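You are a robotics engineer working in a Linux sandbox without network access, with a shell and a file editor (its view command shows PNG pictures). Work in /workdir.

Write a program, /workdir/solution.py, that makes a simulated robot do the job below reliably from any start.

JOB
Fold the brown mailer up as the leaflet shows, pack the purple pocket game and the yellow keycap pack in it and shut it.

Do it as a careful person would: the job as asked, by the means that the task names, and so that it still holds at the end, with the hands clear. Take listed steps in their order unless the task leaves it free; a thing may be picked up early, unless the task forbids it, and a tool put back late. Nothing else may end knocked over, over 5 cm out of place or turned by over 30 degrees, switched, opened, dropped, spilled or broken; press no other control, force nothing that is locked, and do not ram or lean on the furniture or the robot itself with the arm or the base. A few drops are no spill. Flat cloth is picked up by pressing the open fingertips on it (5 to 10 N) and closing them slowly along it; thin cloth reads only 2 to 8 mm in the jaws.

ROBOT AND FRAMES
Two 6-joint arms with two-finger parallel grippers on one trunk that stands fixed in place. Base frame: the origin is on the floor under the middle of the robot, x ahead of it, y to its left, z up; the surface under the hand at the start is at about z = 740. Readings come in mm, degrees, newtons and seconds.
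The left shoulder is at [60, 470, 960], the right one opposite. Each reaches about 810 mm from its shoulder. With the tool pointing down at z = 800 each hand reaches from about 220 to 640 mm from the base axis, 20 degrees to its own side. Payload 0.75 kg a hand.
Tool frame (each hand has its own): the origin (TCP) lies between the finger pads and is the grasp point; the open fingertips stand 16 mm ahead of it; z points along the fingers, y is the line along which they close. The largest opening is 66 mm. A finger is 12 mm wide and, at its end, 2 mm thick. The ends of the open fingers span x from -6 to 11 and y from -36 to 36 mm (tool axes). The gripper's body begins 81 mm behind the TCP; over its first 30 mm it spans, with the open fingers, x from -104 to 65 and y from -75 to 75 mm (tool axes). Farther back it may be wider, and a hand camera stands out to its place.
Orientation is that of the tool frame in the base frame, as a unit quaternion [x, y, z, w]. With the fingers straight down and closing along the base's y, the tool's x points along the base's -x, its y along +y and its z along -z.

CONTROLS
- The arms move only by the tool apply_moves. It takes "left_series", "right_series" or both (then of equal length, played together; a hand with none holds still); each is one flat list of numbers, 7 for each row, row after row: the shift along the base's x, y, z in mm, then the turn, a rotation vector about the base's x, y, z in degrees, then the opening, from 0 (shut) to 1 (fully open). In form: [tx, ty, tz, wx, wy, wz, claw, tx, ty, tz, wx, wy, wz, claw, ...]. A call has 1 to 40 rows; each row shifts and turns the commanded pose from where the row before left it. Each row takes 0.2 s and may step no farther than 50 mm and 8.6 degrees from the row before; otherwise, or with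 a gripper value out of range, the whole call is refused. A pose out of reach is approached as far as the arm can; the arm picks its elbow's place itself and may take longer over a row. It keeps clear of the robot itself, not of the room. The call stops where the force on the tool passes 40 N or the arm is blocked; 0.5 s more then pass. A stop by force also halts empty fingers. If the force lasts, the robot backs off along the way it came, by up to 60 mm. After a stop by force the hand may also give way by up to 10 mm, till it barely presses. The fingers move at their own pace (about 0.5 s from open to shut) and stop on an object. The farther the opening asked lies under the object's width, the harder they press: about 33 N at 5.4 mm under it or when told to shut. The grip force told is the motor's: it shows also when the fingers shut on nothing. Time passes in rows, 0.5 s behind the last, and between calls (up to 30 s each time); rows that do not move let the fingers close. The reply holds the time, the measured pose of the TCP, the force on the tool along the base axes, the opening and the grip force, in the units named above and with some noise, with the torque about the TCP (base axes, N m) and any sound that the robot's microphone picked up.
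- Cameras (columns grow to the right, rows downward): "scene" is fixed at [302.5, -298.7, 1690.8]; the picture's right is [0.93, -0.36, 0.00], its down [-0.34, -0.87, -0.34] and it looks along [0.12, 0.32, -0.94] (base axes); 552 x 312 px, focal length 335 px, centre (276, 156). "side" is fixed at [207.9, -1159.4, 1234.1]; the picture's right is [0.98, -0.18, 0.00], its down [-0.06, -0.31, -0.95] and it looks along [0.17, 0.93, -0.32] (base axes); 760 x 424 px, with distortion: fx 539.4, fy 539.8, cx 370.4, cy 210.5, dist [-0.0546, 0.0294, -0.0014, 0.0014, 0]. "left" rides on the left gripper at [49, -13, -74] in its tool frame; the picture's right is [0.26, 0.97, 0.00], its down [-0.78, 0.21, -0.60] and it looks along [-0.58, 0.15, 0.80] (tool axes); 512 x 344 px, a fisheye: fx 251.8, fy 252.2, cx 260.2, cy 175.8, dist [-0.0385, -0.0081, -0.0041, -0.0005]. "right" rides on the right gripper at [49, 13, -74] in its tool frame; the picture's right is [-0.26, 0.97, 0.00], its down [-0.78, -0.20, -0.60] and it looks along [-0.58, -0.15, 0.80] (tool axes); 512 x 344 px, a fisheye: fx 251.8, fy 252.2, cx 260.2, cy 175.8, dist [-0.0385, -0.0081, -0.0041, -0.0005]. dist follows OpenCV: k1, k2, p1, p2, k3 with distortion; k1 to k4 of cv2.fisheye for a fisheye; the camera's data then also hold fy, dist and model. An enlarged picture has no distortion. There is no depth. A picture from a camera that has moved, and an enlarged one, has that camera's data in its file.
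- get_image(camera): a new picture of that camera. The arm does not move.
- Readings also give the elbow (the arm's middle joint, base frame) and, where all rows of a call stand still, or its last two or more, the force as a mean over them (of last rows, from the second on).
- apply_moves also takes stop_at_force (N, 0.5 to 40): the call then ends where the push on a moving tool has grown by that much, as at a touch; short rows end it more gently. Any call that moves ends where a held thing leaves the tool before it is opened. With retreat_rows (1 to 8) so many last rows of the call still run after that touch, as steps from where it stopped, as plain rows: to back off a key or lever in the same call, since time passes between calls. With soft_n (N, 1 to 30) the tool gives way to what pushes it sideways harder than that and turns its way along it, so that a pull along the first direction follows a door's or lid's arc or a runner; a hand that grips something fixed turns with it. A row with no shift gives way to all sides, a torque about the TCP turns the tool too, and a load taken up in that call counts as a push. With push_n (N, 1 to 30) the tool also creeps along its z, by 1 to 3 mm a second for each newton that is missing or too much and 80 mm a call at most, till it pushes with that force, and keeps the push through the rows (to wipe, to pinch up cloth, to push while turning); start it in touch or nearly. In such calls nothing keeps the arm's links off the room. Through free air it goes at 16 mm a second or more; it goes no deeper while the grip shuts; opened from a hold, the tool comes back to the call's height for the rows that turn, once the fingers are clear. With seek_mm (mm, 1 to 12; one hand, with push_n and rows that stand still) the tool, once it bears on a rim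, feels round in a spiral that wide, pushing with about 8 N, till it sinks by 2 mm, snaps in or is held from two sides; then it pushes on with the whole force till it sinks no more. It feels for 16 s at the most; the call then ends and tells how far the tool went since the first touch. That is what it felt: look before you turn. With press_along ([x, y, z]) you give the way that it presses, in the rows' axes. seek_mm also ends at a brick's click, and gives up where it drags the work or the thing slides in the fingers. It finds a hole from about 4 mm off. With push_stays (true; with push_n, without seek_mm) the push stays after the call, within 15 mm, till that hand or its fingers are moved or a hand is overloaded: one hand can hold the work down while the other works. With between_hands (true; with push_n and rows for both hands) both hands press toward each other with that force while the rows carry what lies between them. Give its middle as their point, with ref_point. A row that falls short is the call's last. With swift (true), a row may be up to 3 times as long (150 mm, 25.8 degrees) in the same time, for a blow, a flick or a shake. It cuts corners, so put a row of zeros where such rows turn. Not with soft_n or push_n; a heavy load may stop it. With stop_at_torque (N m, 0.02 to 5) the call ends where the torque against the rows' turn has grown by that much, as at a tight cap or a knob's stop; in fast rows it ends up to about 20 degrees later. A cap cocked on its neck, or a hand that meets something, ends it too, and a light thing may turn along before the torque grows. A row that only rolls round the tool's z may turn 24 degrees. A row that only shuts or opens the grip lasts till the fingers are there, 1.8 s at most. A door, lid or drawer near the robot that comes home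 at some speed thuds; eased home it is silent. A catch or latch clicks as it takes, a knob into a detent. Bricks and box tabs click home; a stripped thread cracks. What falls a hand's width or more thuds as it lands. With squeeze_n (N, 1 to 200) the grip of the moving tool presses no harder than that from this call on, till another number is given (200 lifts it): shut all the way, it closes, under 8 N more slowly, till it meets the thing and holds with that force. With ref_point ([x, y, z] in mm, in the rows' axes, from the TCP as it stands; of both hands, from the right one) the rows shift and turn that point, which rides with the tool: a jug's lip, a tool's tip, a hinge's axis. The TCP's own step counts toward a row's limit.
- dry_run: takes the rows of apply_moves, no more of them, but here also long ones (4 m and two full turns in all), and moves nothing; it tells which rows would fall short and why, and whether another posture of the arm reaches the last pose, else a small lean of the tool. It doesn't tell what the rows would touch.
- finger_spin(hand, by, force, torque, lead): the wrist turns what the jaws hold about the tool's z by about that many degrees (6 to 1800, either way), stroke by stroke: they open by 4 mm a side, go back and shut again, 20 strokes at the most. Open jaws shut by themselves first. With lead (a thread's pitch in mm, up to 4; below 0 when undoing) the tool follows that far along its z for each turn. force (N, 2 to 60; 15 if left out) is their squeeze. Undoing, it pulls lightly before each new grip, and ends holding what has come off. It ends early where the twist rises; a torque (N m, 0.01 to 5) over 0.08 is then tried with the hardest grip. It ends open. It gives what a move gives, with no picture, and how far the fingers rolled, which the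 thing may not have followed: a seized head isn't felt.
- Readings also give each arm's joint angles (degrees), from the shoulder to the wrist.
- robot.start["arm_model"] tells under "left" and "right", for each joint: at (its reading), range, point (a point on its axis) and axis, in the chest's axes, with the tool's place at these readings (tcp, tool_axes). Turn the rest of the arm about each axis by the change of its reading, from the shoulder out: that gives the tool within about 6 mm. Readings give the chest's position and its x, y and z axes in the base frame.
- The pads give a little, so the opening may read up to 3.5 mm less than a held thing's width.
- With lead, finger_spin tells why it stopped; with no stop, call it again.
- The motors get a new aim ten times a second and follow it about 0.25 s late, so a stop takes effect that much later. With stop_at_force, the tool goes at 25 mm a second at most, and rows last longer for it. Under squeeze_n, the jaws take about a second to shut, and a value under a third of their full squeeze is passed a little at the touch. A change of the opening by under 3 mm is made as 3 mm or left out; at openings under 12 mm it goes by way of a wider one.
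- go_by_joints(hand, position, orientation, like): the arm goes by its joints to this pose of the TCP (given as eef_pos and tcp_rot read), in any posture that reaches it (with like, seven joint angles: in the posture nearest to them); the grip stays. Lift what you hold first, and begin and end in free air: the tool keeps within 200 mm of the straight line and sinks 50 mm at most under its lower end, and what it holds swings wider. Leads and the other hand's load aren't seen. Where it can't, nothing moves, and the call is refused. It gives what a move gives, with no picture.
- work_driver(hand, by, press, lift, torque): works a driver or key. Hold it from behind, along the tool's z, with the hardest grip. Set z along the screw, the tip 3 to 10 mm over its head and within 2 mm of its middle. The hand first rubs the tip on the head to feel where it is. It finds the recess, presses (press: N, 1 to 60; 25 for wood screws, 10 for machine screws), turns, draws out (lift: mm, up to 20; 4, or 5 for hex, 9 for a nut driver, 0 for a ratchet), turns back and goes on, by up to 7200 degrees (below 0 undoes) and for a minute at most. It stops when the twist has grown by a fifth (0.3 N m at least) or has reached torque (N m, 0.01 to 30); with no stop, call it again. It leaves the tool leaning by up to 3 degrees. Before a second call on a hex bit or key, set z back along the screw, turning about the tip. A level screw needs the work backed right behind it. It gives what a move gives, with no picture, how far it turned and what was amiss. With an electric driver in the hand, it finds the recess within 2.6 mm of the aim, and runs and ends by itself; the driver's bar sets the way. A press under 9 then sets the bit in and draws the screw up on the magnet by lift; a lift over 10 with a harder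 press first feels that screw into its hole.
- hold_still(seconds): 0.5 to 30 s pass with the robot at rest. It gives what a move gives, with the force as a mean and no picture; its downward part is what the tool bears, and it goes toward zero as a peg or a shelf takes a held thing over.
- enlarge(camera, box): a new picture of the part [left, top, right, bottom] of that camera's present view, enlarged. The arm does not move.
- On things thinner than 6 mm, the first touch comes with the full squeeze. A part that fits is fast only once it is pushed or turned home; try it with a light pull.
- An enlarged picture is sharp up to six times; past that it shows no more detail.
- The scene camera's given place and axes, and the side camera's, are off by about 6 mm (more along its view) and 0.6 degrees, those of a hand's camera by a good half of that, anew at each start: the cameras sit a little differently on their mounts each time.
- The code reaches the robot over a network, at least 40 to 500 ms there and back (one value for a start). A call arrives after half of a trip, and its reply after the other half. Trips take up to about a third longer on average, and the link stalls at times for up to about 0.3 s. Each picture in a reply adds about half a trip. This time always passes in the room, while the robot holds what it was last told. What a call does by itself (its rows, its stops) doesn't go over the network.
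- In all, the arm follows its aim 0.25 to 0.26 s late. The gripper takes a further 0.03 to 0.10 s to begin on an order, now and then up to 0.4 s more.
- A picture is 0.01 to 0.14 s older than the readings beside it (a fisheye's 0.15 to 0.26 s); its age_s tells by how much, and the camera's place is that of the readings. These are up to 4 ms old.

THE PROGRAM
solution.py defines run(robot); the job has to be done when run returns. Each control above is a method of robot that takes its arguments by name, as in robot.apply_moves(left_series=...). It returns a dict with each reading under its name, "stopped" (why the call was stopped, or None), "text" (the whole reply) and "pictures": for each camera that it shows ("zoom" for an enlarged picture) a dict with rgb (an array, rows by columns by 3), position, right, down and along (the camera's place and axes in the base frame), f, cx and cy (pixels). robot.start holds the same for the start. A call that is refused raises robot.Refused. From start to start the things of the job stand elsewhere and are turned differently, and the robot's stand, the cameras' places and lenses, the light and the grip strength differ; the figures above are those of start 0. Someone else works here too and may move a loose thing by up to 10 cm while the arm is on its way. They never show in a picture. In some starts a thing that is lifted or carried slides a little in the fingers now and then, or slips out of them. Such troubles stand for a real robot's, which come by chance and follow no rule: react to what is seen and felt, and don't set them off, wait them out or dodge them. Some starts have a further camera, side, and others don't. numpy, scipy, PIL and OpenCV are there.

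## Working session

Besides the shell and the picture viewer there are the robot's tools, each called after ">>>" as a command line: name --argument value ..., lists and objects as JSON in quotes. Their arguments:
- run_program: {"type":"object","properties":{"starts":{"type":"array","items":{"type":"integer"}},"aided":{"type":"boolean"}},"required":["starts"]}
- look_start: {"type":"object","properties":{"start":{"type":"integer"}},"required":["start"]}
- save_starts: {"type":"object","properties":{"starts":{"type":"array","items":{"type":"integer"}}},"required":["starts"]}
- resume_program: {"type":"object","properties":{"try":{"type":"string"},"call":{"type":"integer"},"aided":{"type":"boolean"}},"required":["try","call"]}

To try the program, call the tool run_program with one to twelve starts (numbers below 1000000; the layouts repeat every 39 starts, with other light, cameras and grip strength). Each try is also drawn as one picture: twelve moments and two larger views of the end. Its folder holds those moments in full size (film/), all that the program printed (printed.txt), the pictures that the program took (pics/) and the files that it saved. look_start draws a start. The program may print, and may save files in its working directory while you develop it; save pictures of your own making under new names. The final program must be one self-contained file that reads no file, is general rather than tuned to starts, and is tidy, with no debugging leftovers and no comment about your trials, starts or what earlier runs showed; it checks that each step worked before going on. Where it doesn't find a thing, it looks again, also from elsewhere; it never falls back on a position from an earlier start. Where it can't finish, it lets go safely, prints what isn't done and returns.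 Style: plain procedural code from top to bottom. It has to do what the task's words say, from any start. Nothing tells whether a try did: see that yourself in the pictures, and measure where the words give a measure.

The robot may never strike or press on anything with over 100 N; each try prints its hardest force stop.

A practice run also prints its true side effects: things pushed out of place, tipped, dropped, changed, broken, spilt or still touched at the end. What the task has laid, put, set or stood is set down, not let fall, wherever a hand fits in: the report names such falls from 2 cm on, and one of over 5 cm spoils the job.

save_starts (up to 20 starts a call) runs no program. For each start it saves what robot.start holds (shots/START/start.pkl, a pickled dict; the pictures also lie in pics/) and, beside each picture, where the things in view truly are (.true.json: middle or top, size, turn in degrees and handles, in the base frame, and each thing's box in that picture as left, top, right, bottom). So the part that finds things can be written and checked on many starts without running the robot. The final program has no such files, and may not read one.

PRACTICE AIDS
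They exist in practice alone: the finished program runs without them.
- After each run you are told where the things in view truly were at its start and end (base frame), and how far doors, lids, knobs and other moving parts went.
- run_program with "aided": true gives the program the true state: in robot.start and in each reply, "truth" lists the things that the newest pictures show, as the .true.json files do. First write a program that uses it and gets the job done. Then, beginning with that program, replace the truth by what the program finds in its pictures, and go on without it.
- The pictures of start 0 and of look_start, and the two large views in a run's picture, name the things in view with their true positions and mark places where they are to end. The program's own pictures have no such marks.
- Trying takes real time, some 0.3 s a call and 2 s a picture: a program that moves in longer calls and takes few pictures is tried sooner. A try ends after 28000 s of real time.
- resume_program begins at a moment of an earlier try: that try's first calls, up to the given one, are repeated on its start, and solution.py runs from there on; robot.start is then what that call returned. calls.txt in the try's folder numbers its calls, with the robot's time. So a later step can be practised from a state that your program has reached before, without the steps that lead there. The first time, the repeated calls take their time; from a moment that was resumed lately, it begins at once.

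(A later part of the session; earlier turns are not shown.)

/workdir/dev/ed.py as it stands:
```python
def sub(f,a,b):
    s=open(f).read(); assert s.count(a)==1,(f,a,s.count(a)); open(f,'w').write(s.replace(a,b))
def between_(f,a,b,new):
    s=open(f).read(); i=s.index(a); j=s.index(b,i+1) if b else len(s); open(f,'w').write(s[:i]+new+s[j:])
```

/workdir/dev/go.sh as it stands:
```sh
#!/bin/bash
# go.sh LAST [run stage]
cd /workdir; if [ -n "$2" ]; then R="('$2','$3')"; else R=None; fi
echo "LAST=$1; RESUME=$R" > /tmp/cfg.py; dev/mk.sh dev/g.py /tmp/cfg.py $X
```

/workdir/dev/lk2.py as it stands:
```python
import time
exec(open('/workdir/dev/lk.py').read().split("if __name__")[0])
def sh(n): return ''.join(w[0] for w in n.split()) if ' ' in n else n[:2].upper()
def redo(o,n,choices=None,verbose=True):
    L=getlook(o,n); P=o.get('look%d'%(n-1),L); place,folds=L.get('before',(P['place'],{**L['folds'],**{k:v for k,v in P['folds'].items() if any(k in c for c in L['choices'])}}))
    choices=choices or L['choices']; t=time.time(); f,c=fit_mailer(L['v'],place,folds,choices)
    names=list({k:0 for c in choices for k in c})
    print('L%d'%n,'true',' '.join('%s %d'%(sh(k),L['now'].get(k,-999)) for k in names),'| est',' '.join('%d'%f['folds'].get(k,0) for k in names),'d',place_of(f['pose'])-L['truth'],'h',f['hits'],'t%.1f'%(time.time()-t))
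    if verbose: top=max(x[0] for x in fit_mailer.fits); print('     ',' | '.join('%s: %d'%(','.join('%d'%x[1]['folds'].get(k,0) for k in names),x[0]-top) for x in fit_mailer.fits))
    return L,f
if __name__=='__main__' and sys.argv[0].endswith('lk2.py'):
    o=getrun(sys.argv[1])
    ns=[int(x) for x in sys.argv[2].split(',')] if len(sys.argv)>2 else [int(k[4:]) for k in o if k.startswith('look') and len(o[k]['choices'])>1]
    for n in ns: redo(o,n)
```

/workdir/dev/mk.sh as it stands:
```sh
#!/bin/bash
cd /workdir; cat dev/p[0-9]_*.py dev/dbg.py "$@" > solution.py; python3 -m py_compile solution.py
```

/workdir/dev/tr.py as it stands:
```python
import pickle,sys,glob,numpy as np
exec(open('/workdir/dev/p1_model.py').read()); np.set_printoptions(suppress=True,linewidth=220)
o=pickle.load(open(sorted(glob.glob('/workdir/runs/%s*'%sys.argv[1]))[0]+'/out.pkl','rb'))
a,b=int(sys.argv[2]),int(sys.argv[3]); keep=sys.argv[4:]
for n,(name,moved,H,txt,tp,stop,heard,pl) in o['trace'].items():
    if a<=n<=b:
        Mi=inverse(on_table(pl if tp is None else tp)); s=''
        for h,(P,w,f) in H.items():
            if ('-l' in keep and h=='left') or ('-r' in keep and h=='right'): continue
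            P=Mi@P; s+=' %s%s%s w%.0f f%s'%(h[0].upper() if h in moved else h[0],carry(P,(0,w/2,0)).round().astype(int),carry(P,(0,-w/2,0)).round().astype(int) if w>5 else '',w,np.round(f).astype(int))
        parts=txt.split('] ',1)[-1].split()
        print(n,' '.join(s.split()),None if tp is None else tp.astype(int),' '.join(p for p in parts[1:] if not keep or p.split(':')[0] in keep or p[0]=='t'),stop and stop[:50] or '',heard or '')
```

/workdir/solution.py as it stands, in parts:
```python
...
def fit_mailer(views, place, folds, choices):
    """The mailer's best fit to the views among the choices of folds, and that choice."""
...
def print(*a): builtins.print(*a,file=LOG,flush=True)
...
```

```bash
cd /workdir/dev; python3 tr.py 090_start181 345 356 T -r| cut -c1-150;  python3 tr.py 090_start182 298 306 T -r | cut -c1-150; sed -n 68,90p ../runs/090_start171/log.txt | cut -c1-160; cat p3_*.py
```

```text
346 L[ 49 82 196][ 79 83 195] w30 f[-6 3 2] [381  -2   0] t0  
347 L[ 49 82 196][ 79 82 195] w30 f[ 2 -2 -2] [381  -2   0] t0  
348 L[ 61 54 181] w2 f[-1 -2 -1] [381  -2   0] t0  
349 L[ 43 55 148] w3 f[-2 1 0] [382  -3   0] t0 T:116  
350 l[ 42 55 147] w3 f[-1 -2 0] [382  -3   0] t0 T:116  
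351 L[ 40 55 165] w3 f[ 0 -3 0] [382  -3   0] t0 T:71  
352 L[ -5 130 169][ 3 130 194] w26 f[-2 0 -2] [382  -3   0] t0 T:67  
353 L[-13 271 168][-77 255 173] w66 f[ 2 -1 0] [381  -3   0] t0 T:67  
299 L[ 43 80 195][ 73 80 194] w30 f[-6 4 1] [390   2   3] t0  
300 L[ 43 80 195][ 73 80 194] w30 f[-3 1 -1] [390   2   3] t0  
301 L[ 58 50 180] w2 f[ 0 0 -1] [390   2   3] t0 T:0  
302 L[ 37 52 148] w3 f[-1 -1 0] [391   1   2] t0 T:117  
303 l[ 37 52 148] w3 f[-1 -1 1] [391   1   2] t0 T:117  
304 L[ 36 52 165] w2 f[ 1 -1 -1] [391   1   2] t0 T:71  
305 L[-10 127 166][ -2 127 191] w26 f[ 2 -2 -2] [391   1   2] t0 T:68  
306 L[-14 267 168][-78 253 173] w66 f[ 4 -4 0] [391   1   2] t0 T:68  
  held key h 89 shift [-2.4  0.3  1. ] [ 0.2  0.5 -0. ] est-true [ 2.4  1.7 -0.7] 0 @330
CK 6 335 t 894.0
  L33 [391  -2   1] h489 d[2.8 0.2 0.3] t0 rt 87/92 ri 92/86 lt 87/93 li 92/86
  L34 [392  -1   0] h426 d[ 1.9  1.4 -0.6] t0 rt 87/94 ri 92/86 lt 87/93 li 92/86
fold_flap l flap @343
  L35 [392  -1   0] h440 d[2.3 1.5 0.1] t0 rt 87/94 ri 92/85 FL 69/68 lt 87/93 li 92/86
fold_in l left wing @354
  L36 [396  -5  -4] h465 d[1.9 1.5 0.4] t0 rt 87/94 ri 92/85 LI -1/1 lt 87/92 li 92/86
fold_in l left wing @366
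  L37 [397  -5  -4] h489 d[ 1.8  0.8 -0.3] t0 rt 87/94 ri 92/85 LI -2/0 lt 87/92 li 92/86
  L38 [395  -5  -4] h519 d[ 2.5  1.7 -0.2] t0 lt 87/92 lw 89/95 li 92/86 rt 87/94 ri 92/85
  L39 [397  -6  -4] h497 d[2.1 1.8 0.1] t0 lt 87/94 li 92/86 lw 89/94 rt 87/94 ri 92/85
fold_in r right wing @388
  L40 [403  -3   1] h495 d[2.8 1.4 0.1] t0 lt 87/94 li 92/85 lw 89/94 LI 0/1 rt 87/94 ri 92/85
fold_in r right wing @400
  L41 [404  -1   3] h535 d[ 2.4  1.8 -0.2] t0 lt 87/94 li 92/85 lw 89/94 LI 0/1 rt 87/93 ri 92/85
CK 7 412 t 1097.0
shut_lid r lid @412
  L42 [404  -1   2] h528 d[2.1 1.3 0.4] t0 lt 87/93 lw 89/94 li 92/85 rt 87/93
  L43 [404   0   3] h527 d[ 2.2  1.6 -0.3] t0 lt 87/93 li 92/85 lw 89/94 rt 87/93 ri 92/85
  L44 [403  -3   3] h668 d[ 2.5  1.6 -0.4] t0 rt 87/93 lt 87/93 rw 87/88 ri 92/85 li 92/85 lw 89/94
CK 8 442 t 1177.1


# ---------------------------------------------------------------- the arms
# A hand's pose is that of its fingertips. A "chain" is an arm as the robot takes it to be, an "arm" is as calibrated.

JOINTS = [0, 1, 3, 4, 5, 6]
FRICTION = np.array([0.17, 1.0, 0.38, 0.17, 0.2, 0.21])     # degrees by which a joint trails its aim
STIFFNESS = np.array([43, 265, 227, 78, 37, 10.4])          # N m per radian
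TIP = frame((0, 0, 16))
DOWN = np.diag([-1.0, 1.0, -1.0])
WIDEST = 66.0
BODY = np.array([(x, side * y, -back) for side in (-1, 1)           # corners of the hand's body, from the fingertips
                 for x, y, back in ((-130, 22, 160), (-130, 22, 115), (-18, 74, 95), (18, 74, 95), (65, 23, 86))])


def new_state(robot):
    """All that the program knows: about the arms, the cameras, the mailer and the packs."""
    start = robot.start
    state = {"robot": robot, "reply": start, "lenses": start["pictures"], "folds": {}, "packs": {}, "sights": [],
             "holder": None, "picked": None, "clicks": 0, "mount": {name: np.zeros(6) for name in start["pictures"]},
             "chain": {}, "arm": {}, "errors": {}, "weight": {}, "command": {}, "doubt": {}, "last": {}}
    chest = frame(start["chest position"], np.array(start["chest axes"]).T)
    for hand in HANDS:
        model = start["arm_model"][hand]
        axes = np.array(model["axis"])[JOINTS]
        state["chain"][hand] = {
            "at": np.array(model["at"])[JOINTS], "range": np.array(model["range"])[JOINTS],
            "points": carry(chest, np.array(model["point"])[JOINTS]),
            "axes": axes / np.linalg.norm(axes, axis=1, keepdims=True) @ chest[:3, :3].T,
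            "tip": chest @ frame(model["tcp"], squared_up(model["tool_axes"])) @ TIP}
        state["arm"][hand], state["errors"][hand], state["weight"][hand] = state["chain"][hand], np.zeros(12), 1.0
        guess_command(state, hand)
    return state


def corrected(chain, errors):
    """The chain with offsets on its six joints and with its shoulder shifted and tilted."""
    shoulder = frame(chain["points"][1])
    shift = shoulder @ twist(errors[6:]) @ inverse(shoulder)
    return {**chain, "at": chain["at"] - errors[:6], "points": carry(shift, chain["points"]),
            "axes": chain["axes"] @ shift[:3, :3].T, "tip": shift @ chain["tip"]}


def forward(chain, angles):
    """Pose of the fingertips, its change per radian of each joint, and the places of the joints."""
    pose, points, axes = np.eye(4), [], []
    for point, axis, angle in zip(chain["points"], chain["axes"], angles - chain["at"]):
        points.append(pose[:3, :3] @ point + pose[:3, 3])
        axes.append(pose[:3, :3] @ axis)
        pose = pose @ hinge(point, axis, angle)
    pose = pose @ chain["tip"]
    axes, points = np.array(axes), np.array(points)
    return pose, np.vstack([np.cross(axes, pose[:3, 3] - points).T, axes.T]), points


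def sag(chain, angles):
    """Degrees by which the arm's weight pulls each joint off its aim."""
    pose, jacobian, points = forward(chain, angles)
    levers = np.tile(27.0 * pose[:3, 2], (6, 1))
    levers[:2] += 1.02 * (points[2] - points[:2])
    levers[:3] += 0.8 * (points[4] - points[:3])
    return np.degrees((jacobian[3:].T * np.cross(levers, [0, 0, -9.81e-3])).sum(1) / STIFFNESS)


def solve_joints(chain, goal, angles):
    """Joint angles for a pose; out of reach the hand leans rather than fall short."""
    weights = np.array([1, 1, 1, 60, 60, 60.0])
    low, high = chain["range"][:, 0] + 4, chain["range"][:, 1] - 4
    low[2] = 26
    angles = np.clip(angles, low, high)
    for _ in range(25):
        pose, jacobian, _ = forward(chain, angles)
        miss = weights * np.r_[goal[:3, 3] - pose[:3, 3], cv2.Rodrigues(goal[:3, :3] @ pose[:3, :3].T)[0][:, 0]]
        slope = jacobian * weights[:, None]
        for _ in range(2):
            step = np.degrees(np.linalg.solve(slope.T @ slope + 4.0 * np.eye(6), slope.T @ miss))
            slope[:, ((angles <= low) & (step < 0)) | ((angles >= high) & (step > 0))] = 0
        angles = np.clip(angles + step * min(1, 15 / (np.abs(step).max() + 1e-9)), low, high)
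        if np.abs(step).max() < 0.01:
            break
    return angles


def posture(chain, goal):
    """The joint angles for a pose, with the wrist bent the usual way."""
    guess = np.array([45.0, 40, 100, 0, 55, 0])
    for _ in range(3):
        pose, jacobian, points = forward(chain, guess)
        miss = goal[:3, 3] - np.linalg.norm(pose[:3, 3] - points[4]) * goal[:3, 2] - points[4]
        slope = np.cross(jacobian[3:, :3].T, points[4] - points[:3]).T
        guess[:3] += np.clip(np.degrees(np.linalg.lstsq(slope, miss, rcond=0.02)[0]), -25, 25)
    tries = [np.r_[guess[:3], forearm, bend, roll] for forearm in range(-60, 151, 30) for bend in (30, 70)
             for roll in range(-160, 161, 40)]
    return solve_joints(chain, goal, max(tries, key=lambda q: (forward(chain, q)[0][:3, :3] * goal[:3, :3]).sum()))


def awkwardness(state, hand, pose):
    """How far a pose is out of reach or brings the hand's body too near the robot's stand."""
    reached = forward(state["arm"][hand], posture(state["arm"][hand], pose))[0]
    body = carry(pose, BODY)
    inside = np.minimum(STAND_FRONT + 15 - body[:, 0], STAND_TOP + 15 - body[:, 2])
    return np.linalg.norm((reached - pose)[:3] * (60, 60, 60, 1)) + max(inside.max(), 0)


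def read_joints(state, hand):
    return np.array(state["reply"][hand + "_joint angles"], float)[JOINTS]


def width(state, hand):
    return state["reply"][hand + "_width"]


def hand_pose(state, hand):
    """Where the fingertips truly are."""
    return forward(state["arm"][hand], read_joints(state, hand))[0]


def guess_command(state, hand):
    """Takes the commanded pose, which no reading tells, to be the one that holds the arm where it is."""
    chain, angles = state["chain"][hand], read_joints(state, hand)
    state["command"][hand] = forward(chain, angles - state["weight"][hand] * sag(chain, angles))[0] @ inverse(TIP)
    state["doubt"][hand] = np.diag(np.array([4, 4, 5, 0.7, 0.7, 0.7, 0.15]) ** 2)
    state["last"][hand] = None


def learn_command(state, hand, expected, trusted):
    """Kalman step for the commanded pose and the arm's weight, from where a free move has ended."""
    chain, angles = state["chain"][hand], read_joints(state, hand)
    pose, jacobian, _ = forward(chain, angles)
    effect = np.zeros((6, 6))
    effect[:3, :3] = np.eye(3)
    effect[3:, 3:] = np.radians(pose[:3, :3])
    effect[:3, 3:] = np.cross(effect[3:, 3:].T, pose[:3, :3] @ TIP[:3, 3]).T
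    slope = np.column_stack([np.degrees(np.linalg.pinv(jacobian) @ effect), sag(chain, angles)])
    noise = np.array([0.12, 0.14, 0.14, 0.2, 0.2, 0.2]) * np.where(trusted, 1, 20)
    noise[[3, 5]] /= max(abs(np.sin(np.radians(angles[4]))), 0.01)
    doubt = state["doubt"][hand] + np.diag(np.array([0.1, 0.1, 0.1, 0.02, 0.02, 0.02, 0]) ** 2)
    spread = slope @ doubt @ slope.T + np.diag(noise ** 2)
    miss = angles - expected
    surprise = miss @ np.linalg.solve(spread, miss) / 15
    gain = doubt @ slope.T @ np.linalg.inv(spread + max(surprise - 1, 0) * np.diag(noise ** 2))
    change, command = gain @ miss, state["command"][hand]
    state["doubt"][hand] = (np.eye(7) - gain @ slope) @ doubt
    state["command"][hand] = frame(command[:3, 3] + change[:3], command[:3, :3] @ turn(change[3:6]))
    state["weight"][hand] += change[6]


def between(start, goal, count):
    spin = turn_vector(goal[:3, :3] @ start[:3, :3].T)
    return [frame(start[:3, 3] + (goal[:3, 3] - start[:3, 3]) * k / count, turn(spin * k / count) @ start[:3, :3])
            for k in range(1, count + 1)]


def rows_needed(start, goal, step):
    spin = np.linalg.norm(turn_vector(goal[:3, :3] @ start[:3, :3].T))
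    return int(max(1, np.ceil(np.linalg.norm(goal[:3, 3] - start[:3, 3]) / step), np.ceil(spin / min(7, step / 2 + 1))))


def by_joints(chain, first, last, step):
    """A straight way for the fingertips on which the wrist turns evenly from one posture to the other."""
    start, goal = forward(chain, first)[0][:3, 3], forward(chain, last)[0][:3, 3]
    count = int(max(np.abs(last - first).max() / 7, np.linalg.norm(goal - start) / step)) + 1
    return [frame(start + (goal - start) * part, forward(chain, first + (last - first) * part)[0][:3, :3])
            for part in np.arange(1, count) / count]


def row(pose, opening=0.0, force=(0, 0, 0)):
    """A fingertip pose with the opening and the force that the tips are to put on what they touch."""
    return pose, float(opening), np.array(force, float)


def plan_aims(state, hand, path):
    """Joint aims for the rows: each leads its joint by its friction, its weight and the force wanted."""
    chain, arm, angles = state["chain"][hand], state["arm"][hand], read_joints(state, hand)
    lead, aims = np.zeros(6), []
    for pose, _, force in path:
        wanted = solve_joints(arm, pose, angles)
        lead = np.clip(lead + 6 * (wanted - angles), -FRICTION, FRICTION)
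        angles = wanted
        load = np.degrees(forward(arm, angles)[1][:3].T @ force / 1000 / STIFFNESS)
        rest = angles + load - state["weight"][hand] * sag(chain, angles)
        aims.append(rest + lead)
    return aims + [aims[-1], aims[-1], rest], angles, np.abs(lead) > 0.99 * FRICTION


def play(state, paths, touching, options):
    """Sends the paths to the arms; returns how many of their rows were done."""
    count = len(next(iter(paths.values())))
    plans = {hand: plan_aims(state, hand, path) for hand, path in paths.items()}
    tools = {hand: [state["command"][hand]] + [forward(state["chain"][hand], aim)[0] @ inverse(TIP) for aim in plan[0]]
             for hand, plan in plans.items()}
    rows, source = {hand: [] for hand in paths}, []
    for k in range(count + 3):
        moves = {hand: np.r_[tool[k + 1][:3, 3] - tool[k][:3, 3],
                             turn_vector(tool[k + 1][:3, :3] @ tool[k][:3, :3].T)] for hand, tool in tools.items()}
        parts = int(max(max(np.linalg.norm(m[:3]) / 48, np.linalg.norm(m[3:]) / 8.3) for m in moves.values())) + 1
        source += [min(k, count - 1)] * parts
        for hand, step in moves.items():
            rows[hand] += [[*(step / parts), np.clip(paths[hand][source[-1]][1] / WIDEST, 0, 1)]] * parts
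    for first in range(0, len(source), 40):
        series = {hand + "_series": np.ravel(rows[hand][first:first + 40]).tolist() for hand in rows}
        state["reply"] = state["robot"].apply_moves(**series, **options)
        state["clicks"] += str(state["reply"].get("heard")).count("click")
        stopped = state["reply"]["stopped"]
        if stopped:
            number = re.search(r"row (\d+)", stopped)
            done = source[min(first + int(number.group(1)) - 1 if number else first, len(source) - 1)]
            for hand in HANDS:
                guess_command(state, hand)
            return done
    for hand, (_, wanted, moved) in plans.items():
        state["command"][hand] = tools[hand][-1]
        state["last"][hand] = paths[hand][-1]
        if hand not in touching and not paths[hand][-1][2].any():
            learn_command(state, hand, wanted, moved)
    return count


def follow(state, paths, touching=(), carrying=False, **options):
    """Plays rows for one hand or both; a hand in touching may be held up by what it touches."""
    for _ in range(4):
        count = max(len(path) for path in paths.values())
        paths = {hand: list(path) + [path[-1]] * (count - len(path)) for hand, path in paths.items()}
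        resting = {hand: [last] for hand, last in state["last"].items() if last and hand not in paths}
        done = play(state, paths, touching, options)
        if done == count:
            return True
        if carrying or "left the tool" not in state["reply"]["stopped"]:
            break
        paths, touching = {**resting, **{hand: path[done:] for hand, path in paths.items()}}, HANDS
    return False


def route(state, hand, stops, step):
    """Rows from where the hand was last sent through the stops, step mm apart."""
    chain = state["arm"][hand]
    pose, _, force = state["last"][hand] or row(hand_pose(state, hand))
    angles = solve_joints(chain, pose, read_joints(state, hand))
    path = []
    for goal, goal_opening, goal_force in stops:
        poses = between(pose, goal, rows_needed(pose, goal, step))
        if len(poses) > 2 and not np.allclose(pose[:3, :3], goal[:3, :3], atol=0.1):
            first, angles = angles, posture(chain, goal)
            if np.abs(angles - first)[3:].max() > 60:
                poses = by_joints(chain, first, angles, step) + [goal]
        else:
            angles = solve_joints(chain, goal, angles)
        for k, between_pose in enumerate(poses, 1):
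            path.append((between_pose, goal_opening, force + (goal_force - force) * k / len(poses)))
        pose, force = goal, goal_force
    return path


def move(state, step=30, touching=(), **stops):
    return follow(state, {hand: route(state, hand, way, step) for hand, way in stops.items()}, touching)


def rest(state, seconds):
    state["reply"] = state["robot"].hold_still(seconds=seconds)


def lean(hand, outward=0.0, away=0.0, roll=0.0):
    """Tool axes: rolled, then leaning away from the robot and out to the hand's own side."""
    return rx(-SIDE[hand] * outward) @ ry(away) @ rz(SIDE[hand] * roll) @ DOWN
```

```bash
cd /workdir/dev; python3 - <<'E'
from ed import *
sub('lk2.py',"f,c=fit_mailer(","f=fit_mailer(")
sub('lk2.py',"    if verbose: top=max(x[0] for x in fit_mailer.fits); print('     ',' | '.join('%s: %d'%(','.join('%d'%x[1]['folds'].get(k,0) for k in names),x[0]-top) for x in fit_mailer.fits))\n","")
E
python3 lk2.py 090_start181; ./go.sh 8; python3 -m py_compile ../solution.py && echo ok
```

```text
L8 true BA 78 lw 4 | est 79 3 d [7.7 1.1 0.7] h 619 t1.3
L14 true BA 89 | est 87 d [7.  1.9 0.2] h 606 t0.7
L15 true FR 87 | est 86 d [7.2 1.4 0.1] h 670 t1.0
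L16 true lfe 90 | est 91 d [ 7.3  1.2 -0. ] h 626 t0.6
L17 true lbe 94 | est 92 d [7.2 0.9 0.4] h 695 t0.8
L20 true rfe -999 | est 92 d [7.3 1.3 0.7] h 538 t0.6
L21 true rbe -999 | est 91 d [7.5 1.8 0.4] h 644 t0.8
L38 true FL 67 | est 67 d [ 8.2  2.7 -0.1] h 503 t0.8
L39 true FL 67 | est 67 d [7.8 2.4 0. ] h 487 t0.8
L40 true FL 67 | est 67 d [7.6 2.4 0.2] h 511 t0.8
L41 true FL 67 | est 67 d [7.4 2.7 0.1] h 487 t0.8
ok
```

>>> run_program --starts '[184,187,188,190,191,193,220,195,196,197]' --aided true

```text
start 184: the program ran to its end; ended at 1013 s after 362 calls; force stops 0; side effects: none; picture: runs/091_start184/film.png
truly, at the start (base frame, mm): brown mailer middle [349.0, -7.0, 741.0], turned -113.0 degrees; purple pocket game middle [422.0, 313.0, 748.0], turned -124.0 degrees; brown mailer inside top [353.0, -9.0, 743.0], turned -113.0 degrees; yellow keycap pack middle [417.0, -337.0, 748.0], turned 78.0 degrees; brown mailer left inner wall middle [418.0, 154.0, 741.0], turned to 0.0 degrees (shut 90.0, open 0.0); brown mailer left wall top middle [406.0, 125.0, 741.0], turned to 0.0 degrees (shut 90.0, open 0.0); brown mailer left front ear middle [317.0, 119.0, 741.0], turned to -0.0 degrees (shut 90.0, open 0.0); brown mailer left outer wall middle [393.0, 96.0, 741.0], turned to -0.0 degrees (shut 90.0, open 0.0); brown mailer left back ear middle [463.0, 56.0, 741.0], turned to 0.0 degrees (shut 90.0, open 0.0); brown mailer right wall top middle [293.0, -140.0, 741.0], turned to 0.0 degrees (shut 90.0, open 0.0); brown mailer right outer wall middle [305.0, -110.0, 741.0], turned to -0.0 degrees (shut 90.0, open 0.0); brown mailer right inner wall middle [281.0, -168.0, 741.0], turned to 0.0 degrees (shut 90.0, open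 0.0); brown mailer front wall middle [275.0, 24.0, 741.0], turned to 0.0 degrees (shut 90.0, open 0.0); brown mailer right back ear middle [382.0, -133.0, 741.0], turned to 0.0 degrees (shut 90.0, open 0.0); brown mailer right front ear middle [236.0, -71.0, 741.0], turned to -0.0 degrees (shut 90.0, open 0.0); brown mailer back wall middle [424.0, -39.0, 741.0], turned to -0.0 degrees (shut 90.0, open 0.0)
truly, at the end (base frame, mm): brown mailer middle [390.0, -2.0, 741.0], turned -92.0 degrees; purple pocket game middle [394.0, 1.0, 751.0], turned -93.0 degrees; brown mailer inside top [394.0, -2.0, 743.0], turned -92.0 degrees; yellow keycap pack middle [395.0, -5.0, 768.0], turned -92.0 degrees; brown mailer right wall top middle [387.0, -82.0, 798.0], turned to 93.8 degrees (shut 90.0, open 0.0); brown mailer left wall top middle [393.0, 78.0, 798.0], turned to 94.0 degrees (shut 90.0, open 0.0); brown mailer right front ear middle [357.0, -81.0, 769.0], turned to 89.4 degrees (shut 90.0, open 0.0); brown mailer right outer wall middle [387.0, -85.0, 770.0], turned to 89.5 degrees (shut 90.0, open 0.0); brown mailer left front ear middle [363.0, 79.0, 769.0], turned to 89.5 degrees (shut 90.0, open 0.0); brown mailer left outer wall middle [393.0, 82.0, 770.0], turned to 89.5 degrees (shut 90.0, open 0.0); brown mailer right inner wall middle [387.0, -78.0, 770.0], turned to 85.5 degrees (shut 90.0, open 0.0); brown mailer right lid wing middle [388.0, -73.0, 775.0], turned to 91.2 degrees (shut 90.0, open 0.0); brown mailer left inner wall middle [393.0, 75.0, 770.0], turned to 85.2 degrees (shut 90.0, open 0.0); brown mailer left lid wing middle [393.0, 70.0, 775.0], turned to 91.6 degrees (shut 90.0, open 0.0); brown mailer right back ear middle [416.0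, -83.0, 768.0], turned to 89.5 degrees (shut 90.0, open 0.0); brown mailer left back ear middle [422.0, 77.0, 768.0], turned to 89.5 degrees (shut 90.0, open 0.0)
truly, parts that move: brown mailer left inner wall turns from 90 (shut) to 0 (open) degrees: 0 at the start, 0 to 106.5 on the way, 85.2 at the end; brown mailer left wall top turns from 90 (shut) to 0 (open) degrees: 0 at the start, -0.5 to 98.7 on the way, 94 at the end; brown mailer left front ear turns from 90 (shut) to 0 (open) degrees: -0 at the start, -27.9 to 161.8 on the way, 89.5 at the end; brown mailer left outer wall turns from 90 (shut) to 0 (open) degrees: -0 at the start, -0.3 to 90.6 on the way, 89.5 at the end; brown mailer left back ear turns from 90 (shut) to 0 (open) degrees: 0 at the start, -39.5 to 160.7 on the way, 89.5 at the end; brown mailer right wall top turns from 90 (shut) to 0 (open) degrees: 0 at the start, -0.5 to 99.1 on the way, 93.8 at the end; brown mailer right outer wall turns from 90 (shut) to 0 (open) degrees: -0 at the start, -0.2 to 90.5 on the way, 89.5 at the end; brown mailer right inner wall turns from 90 (shut) to 0 (open) degrees: 0 at the start, 0 to 105.9 on the way, 85.5 at the end
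DONE retries {} ['scene', 'right', 'left'] right

start 187: the program ran to its end; ended at 1062 s after 408 calls; force stops 0; side effects: none; picture: runs/091_start187/film.png
truly, at the start (base frame, mm): brown mailer middle [316.0, -57.0, 741.0], turned -104.0 degrees; purple pocket game middle [419.0, 179.0, 748.0], turned -23.0 degrees; brown mailer inside top [320.0, -58.0, 743.0], turned -104.0 degrees; yellow keycap pack middle [363.0, -391.0, 748.0], turned -166.0 degrees; brown mailer left wall top middle [351.0, 82.0, 741.0], turned to 0.0 degrees (shut 90.0, open 0.0); brown mailer left outer wall middle [344.0, 51.0, 741.0], turned to -0.0 degrees (shut 90.0, open 0.0); brown mailer left inner wall middle [359.0, 112.0, 741.0], turned to 0.0 degrees (shut 90.0, open 0.0); brown mailer left back ear middle [418.0, 23.0, 741.0], turned to 0.0 degrees (shut 90.0, open 0.0); brown mailer left front ear middle [264.0, 62.0, 741.0], turned to -0.0 degrees (shut 90.0, open 0.0); brown mailer right inner wall middle [273.0, -227.0, 741.0], turned to 0.0 degrees (shut 90.0, open 0.0); brown mailer right back ear middle [368.0, -177.0, 741.0], turned to 0.0 degrees (shut 90.0, open 0.0); brown mailer right wall top middle [281.0, -197.0, 741.0], turned to 0.0 degrees (shut 90.0, open 0.0); brown mailer right lid wing middle [449.0, -187.0, 741.0], turned to 0.0 degrees (shut 90.0, open 0.0); brown mailer right outer wall middle [288.0, -166.0, 741.0], turned to -0.0 degrees (shut 90.0, open 0.0); brown mailer back wall middle [395.0, -77.0, 741.0], turned to -0.0 degrees (shut 90.0, open 0.0); brown mailer front wall middle [238.0, -37.0, 741.0], turned to 0.0 degrees (shut 90.0, open 0.0)
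truly, at the end (base frame, mm): brown mailer middle [382.0, -2.0, 741.0], turned -84.0 degrees; purple pocket game middle [386.0, 0.0, 751.0], turned 96.0 degrees; brown mailer inside top [386.0, -2.0, 743.0], turned -84.0 degrees; yellow keycap pack middle [387.0, -3.0, 768.0], turned -84.0 degrees; brown mailer right wall top middle [390.0, -82.0, 798.0], turned to 93.8 degrees (shut 90.0, open 0.0); brown mailer left wall top middle [373.0, 77.0, 798.0], turned to 94.3 degrees (shut 90.0, open 0.0); brown mailer right front ear middle [360.0, -85.0, 769.0], turned to 89.4 degrees (shut 90.0, open 0.0); brown mailer right outer wall middle [390.0, -85.0, 770.0], turned to 89.5 degrees (shut 90.0, open 0.0); brown mailer left outer wall middle [373.0, 81.0, 770.0], turned to 89.5 degrees (shut 90.0, open 0.0); brown mailer right inner wall middle [390.0, -78.0, 770.0], turned to 85.4 degrees (shut 90.0, open 0.0); brown mailer right lid wing middle [390.0, -74.0, 775.0], turned to 90.0 degrees (shut 90.0, open 0.0); brown mailer left front ear middle [343.0, 74.0, 769.0], turned to 89.4 degrees (shut 90.0, open 0.0); brown mailer left inner wall middle [373.0, 74.0, 770.0], turned to 85.0 degrees (shut 90.0, open 0.0); brown mailer left lid wing middle [375.0, 68.0, 775.0], turned to 92.4 degrees (shut 90.0, open 0.0); brown mailer left back ear middle [402.0, 80.0, 768.0], turned to 89.5 degrees (shut 90.0, open 0.0); brown mailer right back ear middle [419.0, -79.0, 768.0], turned to 89.5 degrees (shut 90.0, open 0.0)
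truly, parts that move: brown mailer left wall top turns from 90 (shut) to 0 (open) degrees: 0 at the start, -1 to 98.7 on the way, 94.3 at the end; brown mailer left outer wall turns from 90 (shut) to 0 (open) degrees: -0 at the start, -1.2 to 90.5 on the way, 89.5 at the end; brown mailer left inner wall turns from 90 (shut) to 0 (open) degrees: 0 at the start, 0 to 108.9 on the way, 85 at the end; brown mailer left back ear turns from 90 (shut) to 0 (open) degrees: 0 at the start, -43.2 to 157.5 on the way, 89.5 at the end; brown mailer left front ear turns from 90 (shut) to 0 (open) degrees: -0 at the start, -29.9 to 161.2 on the way, 89.4 at the end; brown mailer right inner wall turns from 90 (shut) to 0 (open) degrees: 0 at the start, 0 to 108.9 on the way, 85.4 at the end; brown mailer right back ear turns from 90 (shut) to 0 (open) degrees: 0 at the start, -43.2 to 160.1 on the way, 89.5 at the end; brown mailer right wall top turns from 90 (shut) to 0 (open) degrees: 0 at the start, -0.5 to 98.9 on the way, 93.8 at the end
DONE retries {} ['scene', 'right', 'left', 'side'] right

start 188: the program ran to its end; ended at 984 s after 365 calls; force stops 0; side effects: none; picture: runs/091_start188/film.png
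truly, at the start (base frame, mm): brown mailer middle [293.0, 28.0, 741.0], turned -121.0 degrees; purple pocket game middle [380.0, 317.0, 748.0], turned 132.0 degrees; brown mailer inside top [296.0, 26.0, 743.0], turned -121.0 degrees; yellow keycap pack middle [365.0, -301.0, 748.0], turned 146.0 degrees; brown mailer left inner wall middle [383.0, 179.0, 741.0], turned to 0.0 degrees (shut 90.0, open 0.0); brown mailer left wall top middle [367.0, 152.0, 741.0], turned to 0.0 degrees (shut 90.0, open 0.0); brown mailer left outer wall middle [350.0, 124.0, 741.0], turned to -0.0 degrees (shut 90.0, open 0.0); brown mailer right back ear middle [309.0, -101.0, 741.0], turned to 0.0 degrees (shut 90.0, open 0.0); brown mailer left front ear middle [277.0, 157.0, 741.0], turned to -0.0 degrees (shut 90.0, open 0.0); brown mailer right lid wing middle [384.0, -134.0, 741.0], turned to 0.0 degrees (shut 90.0, open 0.0); brown mailer left back ear middle [414.0, 76.0, 741.0], turned to 0.0 degrees (shut 90.0, open 0.0); brown mailer right outer wall middle [236.0, -68.0, 741.0], turned to -0.0 degrees (shut 90.0, open 0.0); brown mailer right wall top middle [219.0, -95.0, 741.0], turned to 0.0 degrees (shut 90.0, open 0.0); brown mailer back wall middle [363.0, -13.0, 741.0], turned to -0.0 degrees (shut 90.0, open 0.0); brown mailer right inner wall middle [203.0, -122.0, 741.0], turned to 0.0 degrees (shut 90.0, open 0.0); brown mailer lid middle [431.0, -54.0, 741.0], turned to -0.0 degrees (shut 90.0, open 0.0)
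truly, at the end (base frame, mm): brown mailer middle [384.0, -4.0, 741.0], turned -91.0 degrees; purple pocket game middle [389.0, -4.0, 751.0], turned -91.0 degrees; brown mailer inside top [388.0, -4.0, 743.0], turned -91.0 degrees; yellow keycap pack middle [389.0, -4.0, 768.0], turned 89.0 degrees; brown mailer right wall top middle [383.0, -84.0, 798.0], turned to 93.5 degrees (shut 90.0, open 0.0); brown mailer left wall top middle [386.0, 77.0, 798.0], turned to 94.2 degrees (shut 90.0, open 0.0); brown mailer right outer wall middle [383.0, -87.0, 770.0], turned to 89.5 degrees (shut 90.0, open 0.0); brown mailer left front ear middle [356.0, 77.0, 769.0], turned to 89.4 degrees (shut 90.0, open 0.0); brown mailer right inner wall middle [383.0, -80.0, 770.0], turned to 85.7 degrees (shut 90.0, open 0.0); brown mailer right lid wing middle [384.0, -75.0, 775.0], turned to 92.0 degrees (shut 90.0, open 0.0); brown mailer left outer wall middle [386.0, 80.0, 770.0], turned to 89.5 degrees (shut 90.0, open 0.0); brown mailer right back ear middle [412.0, -84.0, 768.0], turned to 89.5 degrees (shut 90.0, open 0.0); brown mailer left inner wall middle [386.0, 73.0, 770.0], turned to 85.1 degrees (shut 90.0, open 0.0); brown mailer left lid wing middle [387.0, 68.0, 775.0], turned to 91.5 degrees (shut 90.0, open 0.0); brown mailer left back ear middle [415.0, 76.0, 768.0], turned to 89.5 degrees (shut 90.0, open 0.0); brown mailer lid middle [385.0, -4.0, 796.0], turned to 91.5 degrees (shut 90.0, open 0.0)
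truly, parts that move: brown mailer left inner wall turns from 90 (shut) to 0 (open) degrees: 0 at the start, 0 to 105.2 on the way, 85.1 at the end; brown mailer left wall top turns from 90 (shut) to 0 (open) degrees: 0 at the start, -0.5 to 98.9 on the way, 94.2 at the end; brown mailer left outer wall turns from 90 (shut) to 0 (open) degrees: -0 at the start, -0.2 to 90.5 on the way, 89.5 at the end; brown mailer right back ear turns from 90 (shut) to 0 (open) degrees: 0 at the start, -35.5 to 158.8 on the way, 89.5 at the end; brown mailer left front ear turns from 90 (shut) to 0 (open) degrees: -0 at the start, -27.8 to 159.7 on the way, 89.4 at the end; brown mailer right lid wing turns from 90 (shut) to 0 (open) degrees: 0 at the start, 0 to 158.6 on the way, 92 at the end; brown mailer left back ear turns from 90 (shut) to 0 (open) degrees: 0 at the start, -35.5 to 162 on the way, 89.5 at the end; brown mailer right outer wall turns from 90 (shut) to 0 (open) degrees: -0 at the start, -0.3 to 90.5 on the way, 89.5 at the end
DONE retries {} ['scene', 'right', 'left'] left

start 190: the program ran to its end; ended at 1148 s after 420 calls; force stops 0; side effects: none; picture: runs/091_start190/film.png
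truly, at the start (base frame, mm): brown mailer middle [323.0, -53.0, 741.0], turned -91.0 degrees; purple pocket game middle [396.0, 322.0, 748.0], turned -91.0 degrees; brown mailer inside top [327.0, -53.0, 743.0], turned -91.0 degrees; yellow keycap pack middle [349.0, -324.0, 748.0], turned -116.0 degrees; brown mailer left wall top middle [327.0, 91.0, 741.0], turned to 0.0 degrees (shut 90.0, open 0.0); brown mailer left outer wall middle [326.0, 59.0, 741.0], turned to -0.0 degrees (shut 90.0, open 0.0); brown mailer left inner wall middle [328.0, 122.0, 741.0], turned to 0.0 degrees (shut 90.0, open 0.0); brown mailer left back ear middle [405.0, 48.0, 741.0], turned to 0.0 degrees (shut 90.0, open 0.0); brown mailer left front ear middle [246.0, 52.0, 741.0], turned to -0.0 degrees (shut 90.0, open 0.0); brown mailer left lid wing middle [486.0, 36.0, 741.0], turned to 0.0 degrees (shut 90.0, open 0.0); brown mailer back wall middle [404.0, -55.0, 741.0], turned to -0.0 degrees (shut 90.0, open 0.0); brown mailer front wall middle [242.0, -51.0, 741.0], turned to 0.0 degrees (shut 90.0, open 0.0); brown mailer right inner wall middle [318.0, -228.0, 741.0], turned to 0.0 degrees (shut 90.0, open 0.0); brown mailer right wall top middle [319.0, -197.0, 741.0], turned to 0.0 degrees (shut 90.0, open 0.0); brown mailer right back ear middle [400.0, -158.0, 741.0], turned to 0.0 degrees (shut 90.0, open 0.0); brown mailer right outer wall middle [320.0, -165.0, 741.0], turned to -0.0 degrees (shut 90.0, open 0.0)
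truly, at the end (base frame, mm): brown mailer middle [377.0, -5.0, 741.0], turned -89.0 degrees; purple pocket game middle [381.0, -4.0, 751.0], turned 90.0 degrees; brown mailer inside top [381.0, -5.0, 743.0], turned -89.0 degrees; yellow keycap pack middle [382.0, -6.0, 768.0], turned 90.0 degrees; brown mailer right wall top middle [378.0, -85.0, 798.0], turned to 94.0 degrees (shut 90.0, open 0.0); brown mailer left wall top middle [375.0, 75.0, 798.0], turned to 94.1 degrees (shut 90.0, open 0.0); brown mailer right front ear middle [348.0, -86.0, 769.0], turned to 89.4 degrees (shut 90.0, open 0.0); brown mailer right outer wall middle [378.0, -89.0, 770.0], turned to 89.5 degrees (shut 90.0, open 0.0); brown mailer right inner wall middle [378.0, -81.0, 770.0], turned to 85.2 degrees (shut 90.0, open 0.0); brown mailer right lid wing middle [379.0, -76.0, 776.0], turned to 94.2 degrees (shut 90.0, open 0.0); brown mailer right back ear middle [407.0, -85.0, 768.0], turned to 89.5 degrees (shut 90.0, open 0.0); brown mailer left outer wall middle [375.0, 78.0, 770.0], turned to 89.5 degrees (shut 90.0, open 0.0); brown mailer left front ear middle [345.0, 75.0, 769.0], turned to 89.4 degrees (shut 90.0, open 0.0); brown mailer left inner wall middle [375.0, 71.0, 770.0], turned to 85.2 degrees (shut 90.0, open 0.0); brown mailer left lid wing middle [376.0, 66.0, 775.0], turned to 92.8 degrees (shut 90.0, open 0.0); brown mailer left back ear middle [404.0, 76.0, 768.0], turned to 89.5 degrees (shut 90.0, open 0.0)
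truly, parts that move: brown mailer left wall top turns from 90 (shut) to 0 (open) degrees: 0 at the start, -0.6 to 98.5 on the way, 94.1 at the end; brown mailer left outer wall turns from 90 (shut) to 0 (open) degrees: -0 at the start, -0.3 to 90.5 on the way, 89.5 at the end; brown mailer left inner wall turns from 90 (shut) to 0 (open) degrees: 0 at the start, 0 to 100.4 on the way, 85.2 at the end; brown mailer left back ear turns from 90 (shut) to 0 (open) degrees: 0 at the start, -40.1 to 159.6 on the way, 89.5 at the end; brown mailer left front ear turns from 90 (shut) to 0 (open) degrees: -0 at the start, -25 to 157.1 on the way, 89.4 at the end; brown mailer left lid wing turns from 90 (shut) to 0 (open) degrees: 0 at the start, 0 to 159.7 on the way, 92.8 at the end; brown mailer back wall turns from 90 (shut) to 0 (open) degrees: -0 at the start, -0.1 to 151.9 on the way, 91.1 at the end; brown mailer front wall turns from 90 (shut) to 0 (open) degrees: 0 at the start, 0 to 147.3 on the way, 89.4 at the end
DONE retries {} ['scene', 'right', 'left', 'side'] right

start 191: the program ran to its end; ended at 1130 s after 379 calls; force stops 0; side effects: none; picture: runs/091_start191/film.png
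truly, at the start (base frame, mm): brown mailer middle [303.0, -77.0, 741.0], turned -122.0 degrees; purple pocket game middle [334.0, 294.0, 748.0], turned -14.0 degrees; brown mailer inside top [306.0, -79.0, 743.0], turned -122.0 degrees; yellow keycap pack middle [351.0, -332.0, 748.0], turned 47.0 degrees; brown mailer right lid wing middle [391.0, -241.0, 741.0], turned to 0.0 degrees (shut 90.0, open 0.0); brown mailer right back ear middle [316.0, -206.0, 741.0], turned to 0.0 degrees (shut 90.0, open 0.0); brown mailer left front ear middle [290.0, 52.0, 741.0], turned to -0.0 degrees (shut 90.0, open 0.0); brown mailer lid middle [439.0, -162.0, 741.0], turned to -0.0 degrees (shut 90.0, open 0.0); brown mailer back wall middle [372.0, -120.0, 741.0], turned to -0.0 degrees (shut 90.0, open 0.0); brown mailer left outer wall middle [362.0, 18.0, 741.0], turned to -0.0 degrees (shut 90.0, open 0.0); brown mailer left wall top middle [379.0, 45.0, 741.0], turned to 0.0 degrees (shut 90.0, open 0.0); brown mailer right outer wall middle [244.0, -172.0, 741.0], turned to -0.0 degrees (shut 90.0, open 0.0); brown mailer left inner wall middle [395.0, 72.0, 741.0], turned to 0.0 degrees (shut 90.0, open 0.0); brown mailer front wall middle [235.0, -34.0, 741.0], turned to 0.0 degrees (shut 90.0, open 0.0); brown mailer right wall top middle [227.0, -199.0, 741.0], turned to 0.0 degrees (shut 90.0, open 0.0); brown mailer tuck flap middle [504.0, -201.0, 741.0], turned to -0.0 degrees (shut 90.0, open 0.0)
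truly, at the end (base frame, mm): brown mailer middle [388.0, -5.0, 741.0], turned -91.0 degrees; purple pocket game middle [392.0, -4.0, 751.0], turned 89.0 degrees; brown mailer inside top [392.0, -5.0, 743.0], turned -91.0 degrees; yellow keycap pack middle [394.0, -5.0, 768.0], turned -91.0 degrees; brown mailer right wall top middle [387.0, -85.0, 798.0], turned to 94.2 degrees (shut 90.0, open 0.0); brown mailer left wall top middle [390.0, 75.0, 798.0], turned to 93.5 degrees (shut 90.0, open 0.0); brown mailer right front ear middle [357.0, -84.0, 769.0], turned to 89.5 degrees (shut 90.0, open 0.0); brown mailer right outer wall middle [387.0, -88.0, 770.0], turned to 89.5 degrees (shut 90.0, open 0.0); brown mailer right inner wall middle [387.0, -81.0, 770.0], turned to 85.1 degrees (shut 90.0, open 0.0); brown mailer right lid wing middle [388.0, -77.0, 775.0], turned to 90.2 degrees (shut 90.0, open 0.0); brown mailer left front ear middle [360.0, 76.0, 769.0], turned to 89.4 degrees (shut 90.0, open 0.0); brown mailer left outer wall middle [390.0, 79.0, 770.0], turned to 89.5 degrees (shut 90.0, open 0.0); brown mailer right back ear middle [416.0, -85.0, 768.0], turned to 89.5 degrees (shut 90.0, open 0.0); brown mailer left inner wall middle [390.0, 72.0, 770.0], turned to 85.8 degrees (shut 90.0, open 0.0); brown mailer left lid wing middle [391.0, 68.0, 775.0], turned to 88.9 degrees (shut 90.0, open 0.0); brown mailer left back ear middle [419.0, 75.0, 768.0], turned to 89.5 degrees (shut 90.0, open 0.0)
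truly, parts that move: brown mailer right lid wing turns from 90 (shut) to 0 (open) degrees: 0 at the start, -6.3 to 159.4 on the way, 90.2 at the end; brown mailer right back ear turns from 90 (shut) to 0 (open) degrees: 0 at the start, -36 to 160.6 on the way, 89.5 at the end; brown mailer left front ear turns from 90 (shut) to 0 (open) degrees: -0 at the start, -29.2 to 158.8 on the way, 89.4 at the end; brown mailer lid turns from 90 (shut) to 0 (open) degrees: -0 at the start, -1.4 to 91.5 on the way, 91.5 at the end; brown mailer back wall turns from 90 (shut) to 0 (open) degrees: -0 at the start, -0.1 to 150.7 on the way, 91.1 at the end; brown mailer left outer wall turns from 90 (shut) to 0 (open) degrees: -0 at the start, -1.5 to 90.5 on the way, 89.5 at the end; brown mailer left wall top turns from 90 (shut) to 0 (open) degrees: 0 at the start, -0.4 to 98.8 on the way, 93.5 at the end; brown mailer right outer wall turns from 90 (shut) to 0 (open) degrees: -0 at the start, -0.2 to 90.6 on the way, 89.5 at the end
DONE retries {'fold_in:rw': 2} ['scene', 'right', 'left'] right

start 193: the program ran to its end; ended at 1115 s after 414 calls; force stops 0; side effects: none; picture: runs/091_start193/film.png
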